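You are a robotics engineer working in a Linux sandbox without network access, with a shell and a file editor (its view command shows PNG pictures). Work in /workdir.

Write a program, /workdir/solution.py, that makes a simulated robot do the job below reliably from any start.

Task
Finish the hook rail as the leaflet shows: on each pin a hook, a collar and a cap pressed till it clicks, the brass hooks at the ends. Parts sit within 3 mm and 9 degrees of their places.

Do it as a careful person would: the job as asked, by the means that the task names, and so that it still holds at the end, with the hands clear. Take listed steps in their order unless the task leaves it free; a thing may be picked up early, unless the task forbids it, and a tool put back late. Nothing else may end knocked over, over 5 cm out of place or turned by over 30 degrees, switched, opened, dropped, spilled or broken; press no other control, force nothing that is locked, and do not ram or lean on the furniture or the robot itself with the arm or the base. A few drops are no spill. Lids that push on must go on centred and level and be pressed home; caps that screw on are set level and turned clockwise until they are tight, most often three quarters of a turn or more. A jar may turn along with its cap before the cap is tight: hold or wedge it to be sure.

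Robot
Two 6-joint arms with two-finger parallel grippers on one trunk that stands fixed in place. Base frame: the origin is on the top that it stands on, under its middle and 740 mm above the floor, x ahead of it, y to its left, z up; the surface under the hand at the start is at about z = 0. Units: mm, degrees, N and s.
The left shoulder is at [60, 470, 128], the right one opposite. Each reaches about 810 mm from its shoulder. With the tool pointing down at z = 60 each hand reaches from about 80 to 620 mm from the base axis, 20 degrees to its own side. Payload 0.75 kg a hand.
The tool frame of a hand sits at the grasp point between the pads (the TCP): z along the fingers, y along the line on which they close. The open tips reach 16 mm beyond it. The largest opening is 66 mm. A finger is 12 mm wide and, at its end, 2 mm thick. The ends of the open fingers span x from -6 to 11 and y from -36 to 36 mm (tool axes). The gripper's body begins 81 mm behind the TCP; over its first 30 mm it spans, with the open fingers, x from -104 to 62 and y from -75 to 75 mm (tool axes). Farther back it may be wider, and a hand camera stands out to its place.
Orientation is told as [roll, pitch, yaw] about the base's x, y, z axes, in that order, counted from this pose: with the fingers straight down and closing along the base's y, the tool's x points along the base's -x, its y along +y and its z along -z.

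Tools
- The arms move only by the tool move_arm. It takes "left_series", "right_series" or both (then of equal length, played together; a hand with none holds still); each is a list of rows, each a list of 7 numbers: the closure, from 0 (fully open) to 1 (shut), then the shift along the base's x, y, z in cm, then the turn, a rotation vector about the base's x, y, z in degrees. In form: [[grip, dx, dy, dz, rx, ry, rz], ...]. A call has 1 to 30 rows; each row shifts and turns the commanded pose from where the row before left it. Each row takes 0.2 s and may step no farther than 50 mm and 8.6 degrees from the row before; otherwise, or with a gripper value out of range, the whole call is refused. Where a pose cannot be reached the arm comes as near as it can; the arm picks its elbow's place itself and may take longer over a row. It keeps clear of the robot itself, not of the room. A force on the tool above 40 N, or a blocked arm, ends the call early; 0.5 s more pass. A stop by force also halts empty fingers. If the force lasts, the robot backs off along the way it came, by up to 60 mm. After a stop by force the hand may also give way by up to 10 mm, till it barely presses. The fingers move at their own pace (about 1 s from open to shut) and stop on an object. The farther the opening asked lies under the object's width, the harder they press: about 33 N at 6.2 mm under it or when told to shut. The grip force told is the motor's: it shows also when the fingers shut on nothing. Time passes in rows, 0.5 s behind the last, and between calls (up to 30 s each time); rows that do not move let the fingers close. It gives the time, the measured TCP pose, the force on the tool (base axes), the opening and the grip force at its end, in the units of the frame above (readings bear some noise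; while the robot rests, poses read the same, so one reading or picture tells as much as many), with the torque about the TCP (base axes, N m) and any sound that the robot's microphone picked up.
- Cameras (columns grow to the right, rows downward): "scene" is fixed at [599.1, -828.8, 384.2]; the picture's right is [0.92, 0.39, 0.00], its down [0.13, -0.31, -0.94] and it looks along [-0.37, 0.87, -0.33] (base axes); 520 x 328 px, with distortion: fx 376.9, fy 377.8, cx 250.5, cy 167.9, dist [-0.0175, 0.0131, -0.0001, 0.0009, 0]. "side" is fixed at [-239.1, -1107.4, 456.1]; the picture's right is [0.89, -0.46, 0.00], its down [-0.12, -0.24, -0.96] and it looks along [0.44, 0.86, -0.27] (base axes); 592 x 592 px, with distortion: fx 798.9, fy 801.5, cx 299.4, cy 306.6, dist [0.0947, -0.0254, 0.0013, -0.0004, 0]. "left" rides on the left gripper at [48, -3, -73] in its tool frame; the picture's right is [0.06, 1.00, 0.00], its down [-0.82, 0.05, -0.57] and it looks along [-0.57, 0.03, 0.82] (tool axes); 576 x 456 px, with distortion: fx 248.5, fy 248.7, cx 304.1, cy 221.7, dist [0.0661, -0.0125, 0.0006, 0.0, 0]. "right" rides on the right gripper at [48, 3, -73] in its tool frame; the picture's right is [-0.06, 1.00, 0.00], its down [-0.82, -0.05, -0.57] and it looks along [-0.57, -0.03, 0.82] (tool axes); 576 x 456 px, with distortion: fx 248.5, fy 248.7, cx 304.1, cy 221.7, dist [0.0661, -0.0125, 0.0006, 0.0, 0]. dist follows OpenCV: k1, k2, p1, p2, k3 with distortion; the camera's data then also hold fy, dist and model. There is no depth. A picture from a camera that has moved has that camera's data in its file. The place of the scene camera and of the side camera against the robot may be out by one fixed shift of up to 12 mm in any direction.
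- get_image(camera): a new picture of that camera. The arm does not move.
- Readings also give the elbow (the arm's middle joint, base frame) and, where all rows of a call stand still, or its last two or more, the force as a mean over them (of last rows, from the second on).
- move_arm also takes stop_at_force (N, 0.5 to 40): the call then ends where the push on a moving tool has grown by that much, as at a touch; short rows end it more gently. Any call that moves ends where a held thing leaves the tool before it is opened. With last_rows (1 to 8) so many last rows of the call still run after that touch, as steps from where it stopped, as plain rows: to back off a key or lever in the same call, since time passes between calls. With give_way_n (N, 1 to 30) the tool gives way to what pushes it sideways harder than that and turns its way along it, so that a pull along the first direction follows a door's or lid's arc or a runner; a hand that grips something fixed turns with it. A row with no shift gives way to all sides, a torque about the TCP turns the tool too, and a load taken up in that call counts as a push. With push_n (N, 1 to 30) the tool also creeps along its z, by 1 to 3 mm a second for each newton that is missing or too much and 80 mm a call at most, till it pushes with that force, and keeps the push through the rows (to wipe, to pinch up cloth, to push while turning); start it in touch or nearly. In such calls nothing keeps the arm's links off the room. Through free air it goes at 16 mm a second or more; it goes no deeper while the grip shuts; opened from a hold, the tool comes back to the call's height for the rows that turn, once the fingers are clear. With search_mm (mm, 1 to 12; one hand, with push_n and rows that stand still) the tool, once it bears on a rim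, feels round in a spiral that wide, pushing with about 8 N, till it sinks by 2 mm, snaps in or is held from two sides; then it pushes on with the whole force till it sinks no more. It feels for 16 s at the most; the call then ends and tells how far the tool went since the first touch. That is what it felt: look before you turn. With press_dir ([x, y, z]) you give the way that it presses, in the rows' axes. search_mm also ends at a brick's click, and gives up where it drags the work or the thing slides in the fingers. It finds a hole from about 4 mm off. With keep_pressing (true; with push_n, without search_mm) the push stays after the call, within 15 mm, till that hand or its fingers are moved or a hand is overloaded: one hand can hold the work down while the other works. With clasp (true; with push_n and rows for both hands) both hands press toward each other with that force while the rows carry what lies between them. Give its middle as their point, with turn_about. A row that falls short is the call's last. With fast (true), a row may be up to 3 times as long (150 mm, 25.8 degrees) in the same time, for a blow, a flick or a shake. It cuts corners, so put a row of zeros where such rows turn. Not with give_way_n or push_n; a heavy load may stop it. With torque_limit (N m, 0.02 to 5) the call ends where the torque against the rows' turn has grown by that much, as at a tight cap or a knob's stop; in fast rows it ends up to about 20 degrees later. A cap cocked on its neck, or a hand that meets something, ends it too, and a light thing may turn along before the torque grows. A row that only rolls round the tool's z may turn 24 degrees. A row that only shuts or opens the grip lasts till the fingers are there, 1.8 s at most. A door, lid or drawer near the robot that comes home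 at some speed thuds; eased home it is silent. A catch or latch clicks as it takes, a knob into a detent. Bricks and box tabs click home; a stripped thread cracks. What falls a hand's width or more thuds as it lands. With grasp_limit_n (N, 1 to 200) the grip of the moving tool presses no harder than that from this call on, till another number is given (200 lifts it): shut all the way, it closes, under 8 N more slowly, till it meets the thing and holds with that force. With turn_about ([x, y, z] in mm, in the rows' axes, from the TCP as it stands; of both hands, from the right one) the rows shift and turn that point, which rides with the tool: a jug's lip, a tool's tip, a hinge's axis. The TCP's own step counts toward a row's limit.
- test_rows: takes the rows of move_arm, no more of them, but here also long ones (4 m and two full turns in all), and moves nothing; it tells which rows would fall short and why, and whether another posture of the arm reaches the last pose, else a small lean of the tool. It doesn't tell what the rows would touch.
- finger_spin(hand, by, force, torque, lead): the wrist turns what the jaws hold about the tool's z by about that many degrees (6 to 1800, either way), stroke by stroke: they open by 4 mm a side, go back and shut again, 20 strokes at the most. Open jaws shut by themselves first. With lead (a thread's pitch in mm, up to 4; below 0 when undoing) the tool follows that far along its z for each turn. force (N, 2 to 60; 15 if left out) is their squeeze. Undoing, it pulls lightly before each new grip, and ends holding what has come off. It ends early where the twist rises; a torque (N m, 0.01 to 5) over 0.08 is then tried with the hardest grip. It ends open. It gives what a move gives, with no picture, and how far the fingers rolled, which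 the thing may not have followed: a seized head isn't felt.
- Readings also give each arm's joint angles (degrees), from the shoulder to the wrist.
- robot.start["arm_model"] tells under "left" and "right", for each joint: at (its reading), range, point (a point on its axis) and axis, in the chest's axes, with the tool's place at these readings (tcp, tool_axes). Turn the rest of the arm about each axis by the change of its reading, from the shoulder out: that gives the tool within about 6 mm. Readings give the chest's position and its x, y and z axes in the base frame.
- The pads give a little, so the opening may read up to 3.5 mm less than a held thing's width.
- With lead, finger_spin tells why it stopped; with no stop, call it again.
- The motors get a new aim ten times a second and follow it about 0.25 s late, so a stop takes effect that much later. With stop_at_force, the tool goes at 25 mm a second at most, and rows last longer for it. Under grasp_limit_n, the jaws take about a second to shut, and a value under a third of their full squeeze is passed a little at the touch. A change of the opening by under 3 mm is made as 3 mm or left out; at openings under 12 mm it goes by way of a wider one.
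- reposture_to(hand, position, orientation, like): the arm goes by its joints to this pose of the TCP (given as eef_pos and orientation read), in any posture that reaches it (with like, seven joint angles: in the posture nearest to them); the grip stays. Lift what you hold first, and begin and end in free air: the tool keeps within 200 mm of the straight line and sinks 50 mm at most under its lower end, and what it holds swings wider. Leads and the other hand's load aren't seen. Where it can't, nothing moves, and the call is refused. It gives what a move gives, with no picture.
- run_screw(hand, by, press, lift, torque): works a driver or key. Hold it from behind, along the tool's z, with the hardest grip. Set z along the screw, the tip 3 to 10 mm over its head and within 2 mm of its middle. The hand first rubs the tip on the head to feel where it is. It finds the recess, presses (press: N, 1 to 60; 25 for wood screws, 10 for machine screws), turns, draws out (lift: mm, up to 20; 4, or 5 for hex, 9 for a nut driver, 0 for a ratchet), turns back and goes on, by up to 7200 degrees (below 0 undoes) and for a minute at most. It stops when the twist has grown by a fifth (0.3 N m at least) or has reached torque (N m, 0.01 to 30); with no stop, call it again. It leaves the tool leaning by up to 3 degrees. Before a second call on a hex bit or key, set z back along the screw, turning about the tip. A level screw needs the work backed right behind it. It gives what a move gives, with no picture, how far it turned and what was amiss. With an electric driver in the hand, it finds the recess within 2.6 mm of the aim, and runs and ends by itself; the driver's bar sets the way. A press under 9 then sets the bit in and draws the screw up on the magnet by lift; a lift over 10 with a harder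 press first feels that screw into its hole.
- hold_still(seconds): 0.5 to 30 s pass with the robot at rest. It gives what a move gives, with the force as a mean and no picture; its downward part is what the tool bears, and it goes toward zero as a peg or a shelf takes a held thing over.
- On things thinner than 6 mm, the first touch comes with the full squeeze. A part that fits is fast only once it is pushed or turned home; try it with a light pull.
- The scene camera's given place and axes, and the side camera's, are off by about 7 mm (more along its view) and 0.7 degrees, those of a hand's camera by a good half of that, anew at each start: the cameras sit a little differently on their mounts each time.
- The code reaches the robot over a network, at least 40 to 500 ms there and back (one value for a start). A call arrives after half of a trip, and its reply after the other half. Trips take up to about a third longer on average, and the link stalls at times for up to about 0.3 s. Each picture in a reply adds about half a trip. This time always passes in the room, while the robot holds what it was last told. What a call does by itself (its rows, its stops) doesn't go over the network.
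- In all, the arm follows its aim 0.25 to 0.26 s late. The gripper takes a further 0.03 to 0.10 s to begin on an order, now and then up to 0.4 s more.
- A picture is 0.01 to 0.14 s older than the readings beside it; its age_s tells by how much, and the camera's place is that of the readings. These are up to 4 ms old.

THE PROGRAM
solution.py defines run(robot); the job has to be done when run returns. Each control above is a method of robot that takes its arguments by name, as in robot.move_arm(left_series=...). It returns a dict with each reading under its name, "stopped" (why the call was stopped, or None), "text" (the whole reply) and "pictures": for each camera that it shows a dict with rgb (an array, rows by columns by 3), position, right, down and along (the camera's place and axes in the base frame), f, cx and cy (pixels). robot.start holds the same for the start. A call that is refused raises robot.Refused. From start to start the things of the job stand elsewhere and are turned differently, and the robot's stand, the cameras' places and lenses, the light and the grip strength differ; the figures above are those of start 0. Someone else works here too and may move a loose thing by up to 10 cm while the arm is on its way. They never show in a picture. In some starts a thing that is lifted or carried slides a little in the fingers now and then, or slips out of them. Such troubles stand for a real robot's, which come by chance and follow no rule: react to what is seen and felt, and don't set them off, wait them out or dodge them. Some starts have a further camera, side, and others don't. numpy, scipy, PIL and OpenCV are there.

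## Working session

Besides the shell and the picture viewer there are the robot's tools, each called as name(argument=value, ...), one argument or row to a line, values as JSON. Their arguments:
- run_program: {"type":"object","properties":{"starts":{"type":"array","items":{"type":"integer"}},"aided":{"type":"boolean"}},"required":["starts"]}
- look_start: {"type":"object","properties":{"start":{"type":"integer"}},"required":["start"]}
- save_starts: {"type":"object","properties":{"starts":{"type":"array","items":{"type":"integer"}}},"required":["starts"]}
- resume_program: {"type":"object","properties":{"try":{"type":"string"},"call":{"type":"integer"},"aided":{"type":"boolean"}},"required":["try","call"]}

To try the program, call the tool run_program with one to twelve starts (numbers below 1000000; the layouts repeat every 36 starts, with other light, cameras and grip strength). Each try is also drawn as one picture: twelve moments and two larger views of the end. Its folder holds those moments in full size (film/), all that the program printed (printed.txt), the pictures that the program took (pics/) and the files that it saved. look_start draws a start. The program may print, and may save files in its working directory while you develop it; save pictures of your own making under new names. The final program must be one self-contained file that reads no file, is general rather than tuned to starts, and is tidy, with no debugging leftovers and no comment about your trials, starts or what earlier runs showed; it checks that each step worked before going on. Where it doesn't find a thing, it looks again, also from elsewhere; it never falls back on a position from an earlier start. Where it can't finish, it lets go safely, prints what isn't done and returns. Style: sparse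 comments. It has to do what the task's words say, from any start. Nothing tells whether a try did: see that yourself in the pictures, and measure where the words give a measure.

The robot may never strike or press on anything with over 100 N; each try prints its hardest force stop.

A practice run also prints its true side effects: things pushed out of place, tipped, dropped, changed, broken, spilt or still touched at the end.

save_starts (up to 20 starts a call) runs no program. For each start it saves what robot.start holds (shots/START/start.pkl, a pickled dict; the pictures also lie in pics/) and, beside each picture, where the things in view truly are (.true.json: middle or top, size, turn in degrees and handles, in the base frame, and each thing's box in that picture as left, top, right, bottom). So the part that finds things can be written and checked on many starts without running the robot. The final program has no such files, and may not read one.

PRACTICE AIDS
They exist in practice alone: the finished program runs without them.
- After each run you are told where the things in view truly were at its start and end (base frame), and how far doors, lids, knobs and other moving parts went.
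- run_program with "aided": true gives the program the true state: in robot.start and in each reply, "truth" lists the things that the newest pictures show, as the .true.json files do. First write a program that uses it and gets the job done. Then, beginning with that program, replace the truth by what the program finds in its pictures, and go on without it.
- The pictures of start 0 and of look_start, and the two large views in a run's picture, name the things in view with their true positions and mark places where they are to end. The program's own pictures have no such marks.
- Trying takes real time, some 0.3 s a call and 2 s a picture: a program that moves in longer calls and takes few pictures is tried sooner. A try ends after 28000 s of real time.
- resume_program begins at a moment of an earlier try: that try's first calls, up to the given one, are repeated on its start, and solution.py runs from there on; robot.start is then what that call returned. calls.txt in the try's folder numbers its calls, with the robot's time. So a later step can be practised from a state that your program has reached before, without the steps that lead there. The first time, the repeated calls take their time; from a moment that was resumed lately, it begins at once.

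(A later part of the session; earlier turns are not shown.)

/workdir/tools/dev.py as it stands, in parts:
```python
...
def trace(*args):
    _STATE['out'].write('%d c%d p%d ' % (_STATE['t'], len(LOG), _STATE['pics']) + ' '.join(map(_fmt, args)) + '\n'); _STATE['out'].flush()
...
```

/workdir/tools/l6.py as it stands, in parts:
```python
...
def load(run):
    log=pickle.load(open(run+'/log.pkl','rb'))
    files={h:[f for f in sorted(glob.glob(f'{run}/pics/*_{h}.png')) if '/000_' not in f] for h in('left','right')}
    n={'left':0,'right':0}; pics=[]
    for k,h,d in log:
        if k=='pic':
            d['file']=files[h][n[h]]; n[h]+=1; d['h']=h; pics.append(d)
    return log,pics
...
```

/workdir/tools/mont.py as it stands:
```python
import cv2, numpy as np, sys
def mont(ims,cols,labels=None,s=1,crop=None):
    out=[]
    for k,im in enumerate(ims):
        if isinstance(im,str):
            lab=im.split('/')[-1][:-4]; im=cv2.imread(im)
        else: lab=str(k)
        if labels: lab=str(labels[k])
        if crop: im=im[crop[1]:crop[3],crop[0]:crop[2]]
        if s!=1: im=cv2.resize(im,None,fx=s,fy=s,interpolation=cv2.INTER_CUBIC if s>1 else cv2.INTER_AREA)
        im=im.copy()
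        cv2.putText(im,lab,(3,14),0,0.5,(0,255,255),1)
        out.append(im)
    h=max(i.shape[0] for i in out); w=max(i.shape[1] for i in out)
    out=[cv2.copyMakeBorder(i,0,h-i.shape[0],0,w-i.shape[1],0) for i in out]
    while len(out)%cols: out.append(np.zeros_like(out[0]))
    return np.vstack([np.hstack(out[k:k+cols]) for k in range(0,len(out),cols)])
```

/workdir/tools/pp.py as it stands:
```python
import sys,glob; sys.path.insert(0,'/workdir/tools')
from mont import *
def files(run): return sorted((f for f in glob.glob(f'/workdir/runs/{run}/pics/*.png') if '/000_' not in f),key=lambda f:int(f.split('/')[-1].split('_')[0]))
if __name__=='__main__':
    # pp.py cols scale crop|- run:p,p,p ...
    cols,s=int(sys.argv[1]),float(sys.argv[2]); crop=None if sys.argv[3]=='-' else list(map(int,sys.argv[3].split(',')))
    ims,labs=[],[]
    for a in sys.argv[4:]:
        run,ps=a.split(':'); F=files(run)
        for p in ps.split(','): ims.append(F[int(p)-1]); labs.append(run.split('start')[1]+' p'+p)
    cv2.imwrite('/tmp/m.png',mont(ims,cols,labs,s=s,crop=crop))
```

```bash
cd /workdir; cat > /tmp/q.py <<'EOF'
import sys,glob,re,pickle,numpy as np
for d in sorted(glob.glob('/workdir/runs/01[234]_start*')):
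    log=pickle.load(open(d+'/log.pkl','rb'))[1]; T=open(d+'/trace.txt').read().split('\n')
    for k,l in enumerate(T):
        if ' shut ' in l and l.endswith('43.00'):
            c=int(l.split()[1][1:]); side=list(log[c-1][1])[0].split('_')[0]
            g=[x for x in T[:k] if ' grasp ' in x][-1]
            print(d[-11:],g.split('False')[1],l.split('shut')[1],[log[i][2].get(side+'_finger_gap') for i in range(c-1,c+5)],[x.split(' ',3)[3][:70] for x in T[k+1:k+2]])
EOF
python /tmp/q.py; python tools/pp.py 3 1 - 014_start24:48,63,66
```

```text
012_start12  <w43 o59 pt[3.2 0.0 13.5] lean25 c2.0>  [0.02 -0.11 0.21] 42.80 43.00 [42.8, 42.8, 42.8, None, 42.8, 42.8] ['weigh [0.23] 0.35 [3.8 1.6 0.71 -0.91 -0.19 4.2]']
012_start18  <w43 o59 pt[3.2 0.0 13.5] lean35 c1.9>  [0.03 0.66 0.43] 43.00 43.00 [43.0, 43.0, 43.0, 43.0, None, 43.0] ['weigh [0.56] 0.68 [-0.22 -0.81 -0.87 0.29 1.8 0.62]']
/012_start2  <w43 o59 pt[3.2 0.0 13.5] lean35 c2.0>  [0.58 -0.11 0.96] 42.90 43.00 [42.9, 42.9, 42.9, 42.9, None, 42.9] ['weigh [0.42] 0.59 [-0.35 -0.78 -2.3 1.1 8.7 1.2]']
/012_start3  <w43 o59 pt[3.2 0.0 12.0] lean21 c1.2>  [0.58 0.23 0.86] 42.90 43.00 [42.9, 42.9, 42.9, None, 42.9, 42.9] ['weigh [0.43] 0.55 [0.12 0.89 0.63 -0.42 1.5 -0.35]']
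/012_start3  <w43 o59 pt[0.50 0.0 13.5] lean30 c1.7>  [-0.39 0.20 0.96] 42.90 43.00 [42.9, 42.9, 42.9, 42.9, None, 42.9] ['weigh [0.20] 0.32 [-0.66 -0.39 0.03 0.14 0.31 0.56]']
012_start30  <w43 o59 pt[6.0 0.0 12.0] lean50 c2.0>  [0.47 0.28 -0.98] 42.80 43.00 [42.8, 42.8, 42.8, 42.8, None, 42.8] ['weigh [0.90] 1.02 [0.89 -0.11 -0.31 0.19 -0.20 -0.13]']
012_start30  <w43 o59 pt[0.50 0.0 13.5] lean25 c1.8>  [0.05 0.22 -0.09] 43.10 43.00 [43.1, 43.1, 43.1, None, 43.1, 43.1] ['weigh [0.37] 0.49 [-1.5 -0.12 0.01 -0.26 -0.77 0.29]']
013_start14  <w43 o59 pt[3.2 0.0 13.5] lean25 c2.0>  [-0.09 -0.31 0.84] 42.90 43.00 [42.9, 42.9, 42.9, None, 42.9, 42.9] ['weigh 0.11 0.23 [-0.74 0.41 0.10 -0.25 -0.40 1.3]']
013_start20  <w43 o59 pt[0.50 0.0 13.5] lean30 c2.6>  [0.47 0.18 0.72] 43.00 43.00 [43.0, 43.0, 43.0, 43.0, None, 43.0] ['weigh 0.55 0.67 [-0.68 -1.2 -1.1 0.29 0.55 -0.43]']
/013_start6  <w43 o52 pt[3.2 0.0 12.0] lean15 c1.9>  [0.45 -0.31 0.37] 42.80 43.00 [42.8, 42.8, 42.8, 42.8, None, 42.8] ['weigh 0.51 0.63 [-0.83 0.40 1.3 -0.87 2.7 -1.7]']
/013_start6  <w43 o59 pt[3.2 0.0 12.0] lean1 c0.2>  [-0.13 -0.22 0.93] 42.80 43.00 [42.8, 42.8, 42.8, None, 42.8, 42.8] ['weigh 0.89 1.01 [0.14 0.33 0.34 -0.61 3.3 -0.03]']
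/013_start6  <w43 o59 pt[3.2 0.0 12.0] lean1 c0.6>  [0.15 0.17 -0.31] 42.80 43.00 [42.8, 42.8, 42.8, None, 42.8, 42.8] ['weigh 0.94 1.06 [-0.36 0.58 0.21 -0.57 2.6 -0.74]']
/013_start6  <w43 o59 pt[3.2 0.0 13.5] lean35 c1.9>  [0.73 -0.72 1.7] 42.80 43.00 [42.8, 42.8, 42.8, None, 42.8, 42.8] ['weigh 0.53 0.65 [-0.12 -1.1 -1.0 0.32 2.0 -0.19]']
014_start10  <w43 o59 pt[0.50 0.0 13.5] lean35 c2.5>  [0.16 -0.26 0.45] 42.90 43.00 [42.9, 42.9, 42.9, 42.9, None, 42.9] ['weigh 0.47 0.59 [-1.2 -1.0 -1.1 0.16 2.1 0.30]']
014_start24  <w43 o59 pt[3.2 0.0 13.5] lean30 c2.2>  [-0.01 0.46 0.96] 41.50 43.00 [41.5, 41.5, 0.0, 0.0, 66.0, None] ['!! thud stopped in row 8 (left hand): the held thing left the tool; th']
014_start24  <w43 o59 pt[3.2 0.0 12.0] lean1 c0.7>  [-0.33 -0.05 -0.29] 42.80 43.00 [42.8, 42.8, 42.8, None, 42.8, 42.8] ['weigh 0.92 1.04 [-0.25 -0.22 0.99 0.50 0.85 0.19]']
014_start24  <w43 o59 pt[0.50 0.0 13.5] lean35 c1.6>  [-0.59 0.10 -0.21] 4.30 43.00 [4.3, 58.9, 58.9, 66.0, None, 66.0] ['TROUBLE the fingers did not close on the part']
014_start24  <w43 o59 pt[0.50 0.0 13.5] lean35 c1.8>  [-0.39 -0.44 -0.33] 42.80 43.00 [42.8, 42.8, 42.8, None, 42.8, 42.8] ['weigh 0.44 0.65 [-1.7 0.59 0.94 -0.95 6.9 -0.13]']
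```

View /tmp/m.png

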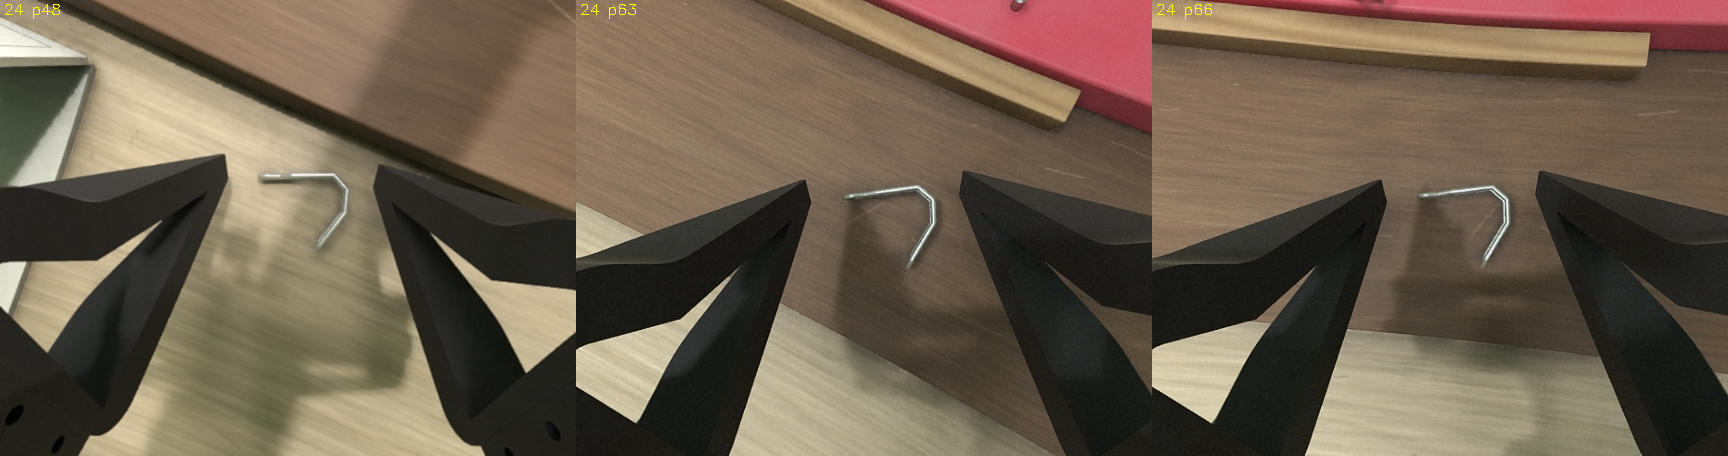

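```bash
cd /workdir; ls; wc -l src/*.py; cat tools/build.sh; ls runs | tail -15
```

```text
__pycache__
pics
runs
shots
solution.py
src
start0
tools
  120 src/a_geometry.py
  197 src/b_calibration.py
  164 src/c_rail.py
  224 src/d_shapes.py
  231 src/e_bench.py
  209 src/f_arm.py
  264 src/g_planner.py
  476 src/h_job.py
 1885 total
#!/bin/sh
# build.sh dev|final
cd /workdir
if [ "$1" = final ]; then cat src/*.py | grep -v '^ *trace(' > solution.py; else cat src/*.py tools/dev.py > solution.py; fi
python -m py_compile solution.py && python -m pyflakes solution.py 2>/dev/null | head
013_start20
013_start22
013_start6
014_start10
014_start11
014_start15
014_start16
014_start19
014_start21
014_start23
014_start24
014_start25
014_start27
014_start4
014_start7
```

```bash
cd /workdir; cat src/h_job.py
```

```text
class Missing(Exception):
    """No loose part of the kind was found."""


class Job:
    STEPS = ([(BRASS, 4), (BRASS, 0)] + [(STEEL, pin) for pin in (3, 2, 1)]
             + [(shape, pin) for shape in (COLLAR, CAP) for pin in range(5)])
    SIGN = {"left": 1, "right": -1}

    def __init__(self, robot):
        chest, model = np.round(robot.start["chest position"]), robot.start["arm_model"]
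        self.calibration = Calibration({side: Chain(chest + model[side]["point"][1]) for side in self.SIGN})
        self.arms = [Arm(robot, side, self.calibration) for side in self.SIGN]
        self.arm = self.bench = self.load = None
        self.fitted, self.undone = [[] for _ in PINS], list(self.STEPS)
        self.random = np.random.default_rng(0)

    def on_pin(self, pin, height):
        return self.calibration.rail() @ Pose([*PINS[pin, :2], height])

    def fixtures(self):
        rail = self.calibration.rail()
        posts = [Part(shape, rail @ Pose([*place[:2], 0])) for shape, places in ((PIN, PINS), (STUD, STUDS))
                 for place in places]
        return posts + [Part(shape, self.on_pin(pin, shape.seat))
                        for pin, shapes in enumerate(self.fitted) for shape in shapes]

    def room(self, without=None):
        loose = [part for part in self.bench.parts if part.rank > 0.33 and not (without and part.overlaps(without))]
        return Room(self.bench, self.fixtures() + loose)

    def home(self, arm):
        return hand_down([260, 400 * self.SIGN[arm.side], 230])

    def use(self, arm):
        if self.arm not in (arm, None):
            self.travel(self.home(self.arm))
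        self.arm = arm

    def travel(self, goal):
        arm = self.arm
        hooks_about = not all(self.fitted)
        load = self.load.points if self.load else np.zeros((0, 3))
        across = self.room().route(arm, goal, load, 85 if hooks_about else 48)
        path = [arm.q]
        for pose, step in [(across[0], 18.0)] + [(pose, 35.0) for pose in across] + [(across[-1], 35.0), (goal, 18.0)]:
            path += arm.line(path[-1], arm.joints(pose), step)
        arm.follow(path[1:])
        for _ in range(2):
            miss = goal.minus(arm.pose)
            if np.linalg.norm(miss[:3]) < 7 and np.linalg.norm(miss[3:]) < 0.07:
                return
            arm.go(goal, step=15.0)
        raise Trouble("the arm did not get to its place")

    def calibrate(self):
        left, right = self.arms
        right.go(self.home(right))
        for place in ([300, 60, 280], [290, 200, 280], [380, 130, 250], [240, 20, 250]):
            left.go(hand_down(place))
            if find_rail(self.calibration, left.look()):
                break
        else:
            raise Trouble("the rail was not found")
        for arm in self.arms:
            sign, seen = self.SIGN[arm.side], 0
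            for _ in range(2):
                x, y = self.calibration.x[-3:-1] * [1, sign]
                end, middle = max(y + 160, 40), max(y + 80, 30)
                for ahead, aside, z, yaw, gap in ((10, end, 200, 0, 66), (20, middle, 105, 0, 66),
                                                  (-10, end, 115, -70, 46), (-20, end, 100, -180, 33),
                                                  (-5, middle, 105, -180, 16)):
                    arm.closure = 1 - gap / Arm.OPEN
                    arm.go(hand_down([x + ahead, sign * aside, z], np.radians(sign * yaw)))
                    view = arm.look()
                    seen += sight_rail(self.calibration, view, np.r_[PINS, STUDS])
                    if gap < 40:
                        sight_fingers(self.calibration, view)
                arm.go(arm.pose.shifted(40 * UP), self.home(arm))
                trace("calibrated", arm.side, seen, self.calibration.x[-3:])
                if seen >= 15:
                    break
            else:
                raise Trouble("the rail's pins were not found")
        self.bench = Bench(self.calibration.rail(), [arm.chain.shoulder for arm in self.arms])

    def look_round(self):
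        view = self.arm.look()
        self.bench.note(self.calibration, view, self.fixtures())
        return view

    def survey(self, places, enough=lambda: False, yaw=0.0):
        """Looks down on these places of the bench until enough has been seen."""
        for place in places:
            if enough():
                break
            arm = self.arms[int(place[1] < 0)]
            pose = hand_down([*place[:2], 170], yaw)
            pose = leaned(arm, pose.shifted(-15 * pose.R[:, 0]))
            if pose and self.room().tightness(pose.R, pose.p, Arm.OPEN, Arm.OPEN)[0] < CRAMPED:
                with suppress(Trouble):
                    self.use(arm)
                    arm.closure = 0.0
                    self.travel(pose)
                    self.look_round()

    def stations(self, sides, ahead=(0, -140, 130)):
        rows = [[(x, y, 0) for x in (ahead if k % 2 == 0 else ahead[::-1])] for k, y in enumerate(sides)]
        return self.bench.frame(np.vstack(rows))

    def count(self, shape):
        return sum(part.shape is shape and part.rank > 0.5 for part in self.bench.parts)

    def search(self, shape, middle):
        """Looks for a part that has gone from this place, in widening circles."""
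        had = self.count(shape)
        places = [middle + [dx, dy, 0] for dx, dy in ((0, 0), (-110, 0), (110, 0), (0, 150), (0, -150))]
        self.survey(places, lambda: self.count(shape) > had)

    def servers(self, shape, pin):
        """The arms that can bring this part to this pin, the nearer one first."""
        pose = self.on_pin(pin, shape.seat) @ shape.hold
        arms = sorted(self.arms, key=lambda arm: np.linalg.norm(arm.chain.shoulder - pose.p))
        return arms[:1] + [arm for arm in arms[1:] if reaches(arm, pose, 80.0) and arm.joints(pose)[2] > np.radians(56)]

    def inspect(self, hint, servers):
        """Has a close look at a part; gives it as it is, with the views of it, or None."""
        place = hint.middle + 10 * UP
        arms = [arm for arm in servers if reaches(arm, facing(arm, place), 80.0)]
        arms += sorted((arm for arm in self.arms if arm not in arms and leaned(arm, facing(arm, place))),
                       key=lambda arm: np.linalg.norm(arm.chain.shoulder - place))
        part, views = None, []
        for extra in (20, 0, 0) if arms else ():
            self.use(arms[hint.failures // 2 % len(arms)])
            room, known = self.room(), part or hint
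            heights = known.points[:, 2].max() + extra + np.array([45, 70, 110])
            poses = (room.viewpoint(self.arm, known.middle, height, views) for height in heights)
            pose = next(filter(None, poses), None)
            if pose is None:
                break
            self.arm.closure = 0.0
            self.travel(pose)
            views.append(self.look_round())
            if gone(known, views[-1]):
                part = None
                break
            known = next((seen for seen in self.bench.parts if seen.overlaps(known)), known)
            part = identify(self.calibration, self.bench, views, known)
            trace("inspect", self.arm.side, len(views), part)
            if part.rank > (0.42 if len(views) > 1 else 0.68 if part.pose.R[2, 2] > 0.98 else 9):
                break
        self.bench.parts = [other for other in self.bench.parts if not other.overlaps(hint)]
        if part is None or part.rank < 0.38:
            self.bench.bare.append(hint.middle)
            return None, views
        part.failures, part.checked = hint.failures, True
        self.bench.enter(part)
        return part, views

    def find(self, shape, pin):
        """Finds a loose part of this kind and leaves the hand over it."""
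        place = self.on_pin(pin, 0).p

        def order(part):
            if part.shape is shape and (part.checked or part.rank > 0.5):
                return 0, part.failures, np.linalg.norm(part.middle - place)
            return 1, -part.rank - 0.2 * (part.shape is shape)

        def likely(part):
            return part.shape is shape or BRASS not in (shape, part.shape) and not part.checked and part.score < 0.75

        for least, yaw in ((0.35, np.pi / 2), (0.3, -np.pi / 2), (0.2, None)):
            for _ in range(12):
                hints = [part for part in self.bench.parts if part.rank > least and likely(part)]
                if not hints:
                    break
                hint = min(hints, key=order)
                part, views = self.inspect(hint, self.servers(shape, pin))
                if part and part.shape is shape:
                    return part, views
                if part is None and hint.rank > 0.5:
                    self.search(hint.shape, hint.middle)
            if yaw is not None:
                sign = 1 if isinstance(shape, Hook) else -1
                places = self.stations(sign * np.array([520, 380, 240, 100, -40, -180, -320, -460]), (-220, 0, 200))
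                self.survey(places, lambda: self.count(shape), yaw * sign)
        raise Missing(shape.name)

    def fetch(self, shape, pin):
        part, views = self.find(shape, pin)
        room, arm, servers = self.room(part), self.arm, self.servers(shape, pin)
        part.failures += 1
        grasps = room.plain_grasps(arm, part) if part.failures < 3 else []
        grasp = grasps[0] if grasps else room.restaging(
            arm, part, servers[0], lambda: 0.4 * (part.failures - 1) * self.random.random())
        if grasp is None:
            raise Trouble("there is no room to grasp a " + shape.name)
        trace("grasp", bool(grasps), grasp)
        arm.closure = 1 - grasp.opening / Arm.OPEN
        self.travel(grasp.pose.shifted(22 * approach(grasp.pose.R)))
        self.pick(part, grasp, views)

    def pick(self, part, grasp, views):
        arm = self.arm
        view = arm.look()
        self.bench.study(view)
        level = abs(part.pose.R[2]).max() > 0.985
        seen = rate(self.calibration, part.shape, views + [view], part.pose, not level)
        trace("hover", seen, seen.shares, seen.pose.minus(part.pose))
        if seen.shares[-1] < 0.45 * np.mean(part.shares) or np.linalg.norm(seen.middle - part.middle) > 10:
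            raise Trouble("the part is not where it was")
        change = seen.pose @ part.pose.inv()
        R = about(2, turn_vector(change.R)[2]) @ grasp.pose.R
        goal = Pose(change(grasp.pose(grasp.point)) - R @ grasp.point, R)
        arm.go(goal.shifted(6 * approach(R)), step=10.0)
        arm.ease(goal, grasp.point)
        miss = arm.pose(grasp.point) - goal(grasp.point)
        if miss[2] < 5:
            miss = arm.trim(goal, grasp.point, 0.7)
        if np.abs(miss).max() > 2.5:
            raise Trouble("the fingers did not get down to the part")
        grasp.held = grasp.held.shifted(-(miss @ R) * [1, 0, 1])
        arm.grip(0.0)
        trace("shut", miss, arm.gap, grasp.width)
        if not -4 < arm.gap - grasp.width < 2.5:
            arm.grip(grasp.opening)
            raise Trouble("the fingers did not close on the part")
        self.load = grasp
        self.bench.parts.remove(part)
        arm.go(goal.shifted(20 * UP), step=8.0)

    def weigh(self, view):
        """Sees how the part sits in the fingers and hides it in the view; tells whether it sits fit to mount."""
        load, camera, hook = self.load, view.pose, isinstance(self.load.shape, Hook)
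        view.pose = view.mount
        narrow = np.diag(np.r_[1.2, 0.6, 0.7, 0.02, 0.03, 0.03] ** 2)
        wide = np.diag(np.r_[2.0, 0.6, 3.0, 0.02, 0.1, 0.03] ** 2)
        (pose,), (share,), _ = align(load.shape, [view], load.held, narrow)
        options = [(share + (0.12 if hook else 0.25), pose)]
        starts = [(x, 0, z, 0, pitch, 0) for x in (-3, 0, 3) for z in (0, 4) for pitch in (-0.17, 0, 0.17)]
        for start in starts if share < (0.8 if hook else 0.5) else ():
            (slid,), (found,), _ = align(load.shape, [view], moved(load.shape, load.held, np.array(start)), wide)
            options.append((found - 0.01 * np.linalg.norm(slid.minus(load.held)[:3]), slid))
        merit, best = max(options, key=lambda option: option[0])
        trace("weigh", share, merit, best.minus(load.held) * np.r_[1, 1, 1, 57, 57, 57])
        if merit > 0.45:
            load.held = best
        load.shape.paint(view.hidden, view, load.held, 1, 3.0)
        view.pose = camera
        return merit > 0.55 and (hook or best is pose)

    def put_down(self, taker):
        arm, load = self.arm, self.load
        for look in (True, False):
            room = self.room()
            pose = room.release(arm, load, taker, room.spots(taker))[1]
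            if pose is None:
                raise Trouble("there is no room to set the part down")
            if look or np.linalg.norm(pose.minus(arm.pose)[[0, 1, 5]] * [1, 1, 50]) > 20:
                self.travel(pose.shifted(50 * UP))
            if look:
                view = arm.look()
                self.weigh(view)
                self.bench.note(self.calibration, view, self.fixtures())
        arm.go(pose.shifted(5 * UP), step=10.0)
        arm.ease(pose.shifted(-0.5 * UP), load.point, free=False)
        if arm.pose(load.point)[2] > pose(load.point)[2] + 1:
            arm.ease(pose.shifted(-0.5 * UP), load.point, free=False)
        trace("put", arm.pose(load.point) - pose(load.point), Part(load.shape, arm.pose @ load.held))
        self.let_go()
        self.bench.enter(Part(load.shape, arm.pose @ load.held, 0.6))
        arm.go(arm.pose.shifted(45 * UP), step=10.0)

    def let_go(self):
        self.arm.relax()
        opening, self.load = self.load.opening, None
        self.arm.grip(opening)

    def showing(self, view, shape, pin):
        """The pose at which a part appears on a pin, and the share of it that the view bears out."""
        pose = self.on_pin(pin, shape.seat)
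        spread = self.calibration.apparent([view], pose.p, np.r_[1.5, 1.5, 0.5, 0.01, 0.01, 0.04])
        (seen,), (share,), _ = align(shape, [view], pose, spread)
        trace("  pin", pin, shape.name, share, seen.minus(pose) * np.r_[1, 1, 1, 57, 57, 57])
        return seen, share

    def sight(self, view, skipped=None):
        """Finds the rail anew by what is on it."""
        self.calibration.loosen_rail(0.2, 0.001)
        marks, known = [], []
        for pin, shapes in enumerate(self.fitted):
            if pin == skipped or not shapes:
                marks += [PINS[pin], STUDS[pin]] * (pin != skipped)
            elif np.linalg.norm((self.on_pin(pin, 0).p - view.pose.p)[:2]) < 140:
                shape = shapes[-1]
                seen, share = self.showing(view, shape, pin)
                if share > 0.45:
                    known.append([*PINS[pin, :2], shape.seat + shape.crown, *view.project(seen(shape.crown * UP))])
        used = sight_rail(self.calibration, view, np.reshape(marks, (-1, 3)), known)
        trace("sight", used, self.calibration.x[-3:] * [1, 1, 57])

    def mounting(self, pin, height):
        """The tool's pose that holds the load over a pin at this height."""
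        shape, held = self.load.shape, self.load.held
        if isinstance(shape, Round):
            held = Pose(held.p, turn(np.cross(-UP, held.R[:, 2])) @ shape.hold.R)
        return self.on_pin(pin, height) @ held.inv()

    def can_mount(self, pin):
        load = self.load
        off = load.held.minus(load.shape.hold.inv())
        lean = np.linalg.norm(load.held.R[:, 2] + UP if isinstance(load.shape, Round) else off[3:])
        return (self.arm in self.servers(load.shape, pin) and load.failures < 3 and lean < 0.2
                and np.abs(off[:3]).max() < 4.5 and reaches(self.arm, self.mounting(pin, load.shape.seat), 30.0))

    def mount(self, pin):
        """Puts the load on a pin and lets go; tells whether it is home."""
        arm, load, shape = self.arm, self.load, self.load.shape
        self.travel(self.mounting(pin, 32 if isinstance(shape, Hook) else 58))
        view = arm.look()
        if not (self.weigh(view) and self.can_mount(pin)):
            load.failures += 3
            raise Trouble("the part has slid in the fingers")
        self.sight(view, pin if isinstance(shape, Hook) else None)
        load.failures += 1
        arm.heard = ""
        try:
            self.thread(pin)
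            if shape is CAP:
                self.click(load.held.p)
        except Trouble:
            if not (shape is CAP and arm.clicked):
                raise
        clicked = shape is CAP and arm.clicked
        self.let_go()
        self.fitted[pin].append(shape)
        with suppress(Trouble):
            arm.go(arm.pose.shifted(30 * UP), step=8.0)
        if not self.confirm(pin) and not clicked:
            self.fitted[pin].pop()
            self.search(shape, self.on_pin(pin, 0).p)
            raise Trouble("the part is not on its pin")
        return shape is not CAP or clicked or any(self.push_home(pin) for _ in range(3))

    def thread(self, pin):
        """Brings the load's hole over the pin and feels it down to its seat."""
        arm, shape, point = self.arm, self.load.shape, self.load.held.p
        foot, over = self.on_pin(pin, 0).p, self.mounting(pin, 23.5)
        arm.go(over.shifted(6 * UP), step=10.0)
        arm.ease(over, point)
        miss = arm.trim(over, point, 0.6, 1.5)
        trace("over", arm.pose(point) - foot)
        if np.hypot(*miss[:2]) > 1.8 or miss[2] > 4:
            raise Trouble("the hand did not settle over the pin")
        self.calibration.loosen_rail(1.2, 0.008)
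        entered = arm.feel_down(foot, point, 17.0, 18.8, (0.8, 1.4, 2.0, 2.6))
        off = (arm.pose(point) - foot) * [1, 1, 0]
        trace("entered", entered, arm.pose(point) - foot)
        if not entered or np.linalg.norm(off) > 3.5:
            raise Trouble("the part did not go onto its pin")
        rest = shape.seat + (shape is CAP)
        arm.go(self.mounting(pin, rest).shifted(off), step=4.0, free=False)
        seated = arm.feel_down(foot + off, point, rest - 3, rest + 2.4, (0.6, 1.2))
        trace("seated", seated, arm.pose(point) - foot)
        if not seated or np.linalg.norm((arm.pose(point) - foot)[:2]) > 4.2:
            raise Trouble("the part did not go down its pin")

    def click(self, point):
        """Presses ever harder till the cap clicks, or the fingers slide on it."""
        arm = self.arm
        q, start = arm.q, arm.pose(point)[2]
        for force in (9, 13, 17, 21, 25, 30, 35):
            if arm.clicked or arm.pose(point)[2] < start - 4.5:
                break
            arm.press(q, point, force)
            trace("press", force, arm.pose(point)[2] - start, arm.reply[arm.side + "_contact_force"], arm.heard)

    def push_home(self, pin):
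        """Presses a cap that stands on its pin with the shut fingertips; tells whether it clicked."""
        arm, point = self.arm, np.array([3.25, 0, 16])
        top = self.on_pin(pin, CAP.seat + CAP.crown + 1)
        goal = top @ Pose(point, CAP.hold.R).inv()
        with suppress(Trouble):
            arm.go(goal.shifted(14 * UP), step=8.0)
            arm.grip(0.0)
            arm.go(goal.shifted(5 * UP), step=4.0)
            arm.trim(goal.shifted(3 * UP), point, 0.6)
            arm.feel_down(top.p, point, -2.5, 0.0, ())
            self.click(point)
            arm.relax()
        with suppress(Trouble):
            arm.go(goal.shifted(20 * UP), step=8.0, free=False)
        return arm.clicked

    def confirm(self, pin):
        """Looks, from up to two places, whether the top part of a pin is there."""
        shape = self.fitted[pin][-1]
        for again in (False, True):
            if again:
                self.arm.closure = 0.0
                with suppress(Trouble):
                    self.travel(self.on_pin(pin, 85) @ Pose([-25, 0, 0], CAP.hold.R))
            view = self.arm.look()
            needed = max(0.4, self.showing(view, COLLAR, pin)[1]) if shape is CAP else 0.55
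            if self.showing(view, shape, pin)[1] > needed:
                self.sight(view)
                return True
        return False

    def recover(self):
        arm, load = self.arm, self.load
        place = arm.pose.p
        lost = load and arm.gap < max(load.width - 4.5, 0.3)
        if lost:
            self.load = None
        elif not load and arm.closure > 0.9:
            arm.grip(30.0)
        up = leaned(arm, arm.pose.shifted(min(max(110 - place[2], 0), 45) * UP))
        arm.go(up or arm.pose, step=10.0, free=False)
        if lost:
            self.search(load.shape, place)

    def fit(self, shape, pin):
        """Brings a part onto a pin; tells whether it is home."""
        troubled = False
        for _ in range(16):
            try:
                if troubled:
                    troubled = False
                    self.recover()
                if not self.load:
                    self.fetch(shape, pin)
                if self.load.shape is shape and self.can_mount(pin):
                    return self.mount(pin)
                self.put_down(self.servers(shape, pin)[0])
            except Trouble as trouble:
                trace("TROUBLE", trouble)
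                troubled = True
        return False

    def work(self):
        self.calibrate()
        self.survey(self.stations((230, 430)))
        self.survey(self.stations((-230, -430)))
        trace("survey", *self.bench.parts)
        for shape, pin in self.STEPS:
            trace("=====", shape.name, pin)
            ready = len(self.fitted[pin]) == {COLLAR: 1, CAP: 2}.get(shape, 0)
            with suppress(Missing):
                if ready and self.fit(shape, pin):
                    self.undone.remove((shape, pin))

    def withdraw(self):
        """Sets down what is still held and takes the hands clear."""
        for _ in range(3 if self.arm else 0):
            with suppress(Trouble):
                if self.load:
                    self.recover()
                if self.load:
                    self.put_down(self.arm)
                return self.travel(self.home(self.arm))


def run(robot):
    job = Job(robot)
    try:
        job.work()
    except Trouble as trouble:
        print("Stopped:", trouble)
    job.withdraw()
    for shape, pin in job.undone:
        print(f"Not done: {shape.name} on pin {pin + 1}")
    if not job.undone:
        print("The hook rail is finished.")
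```

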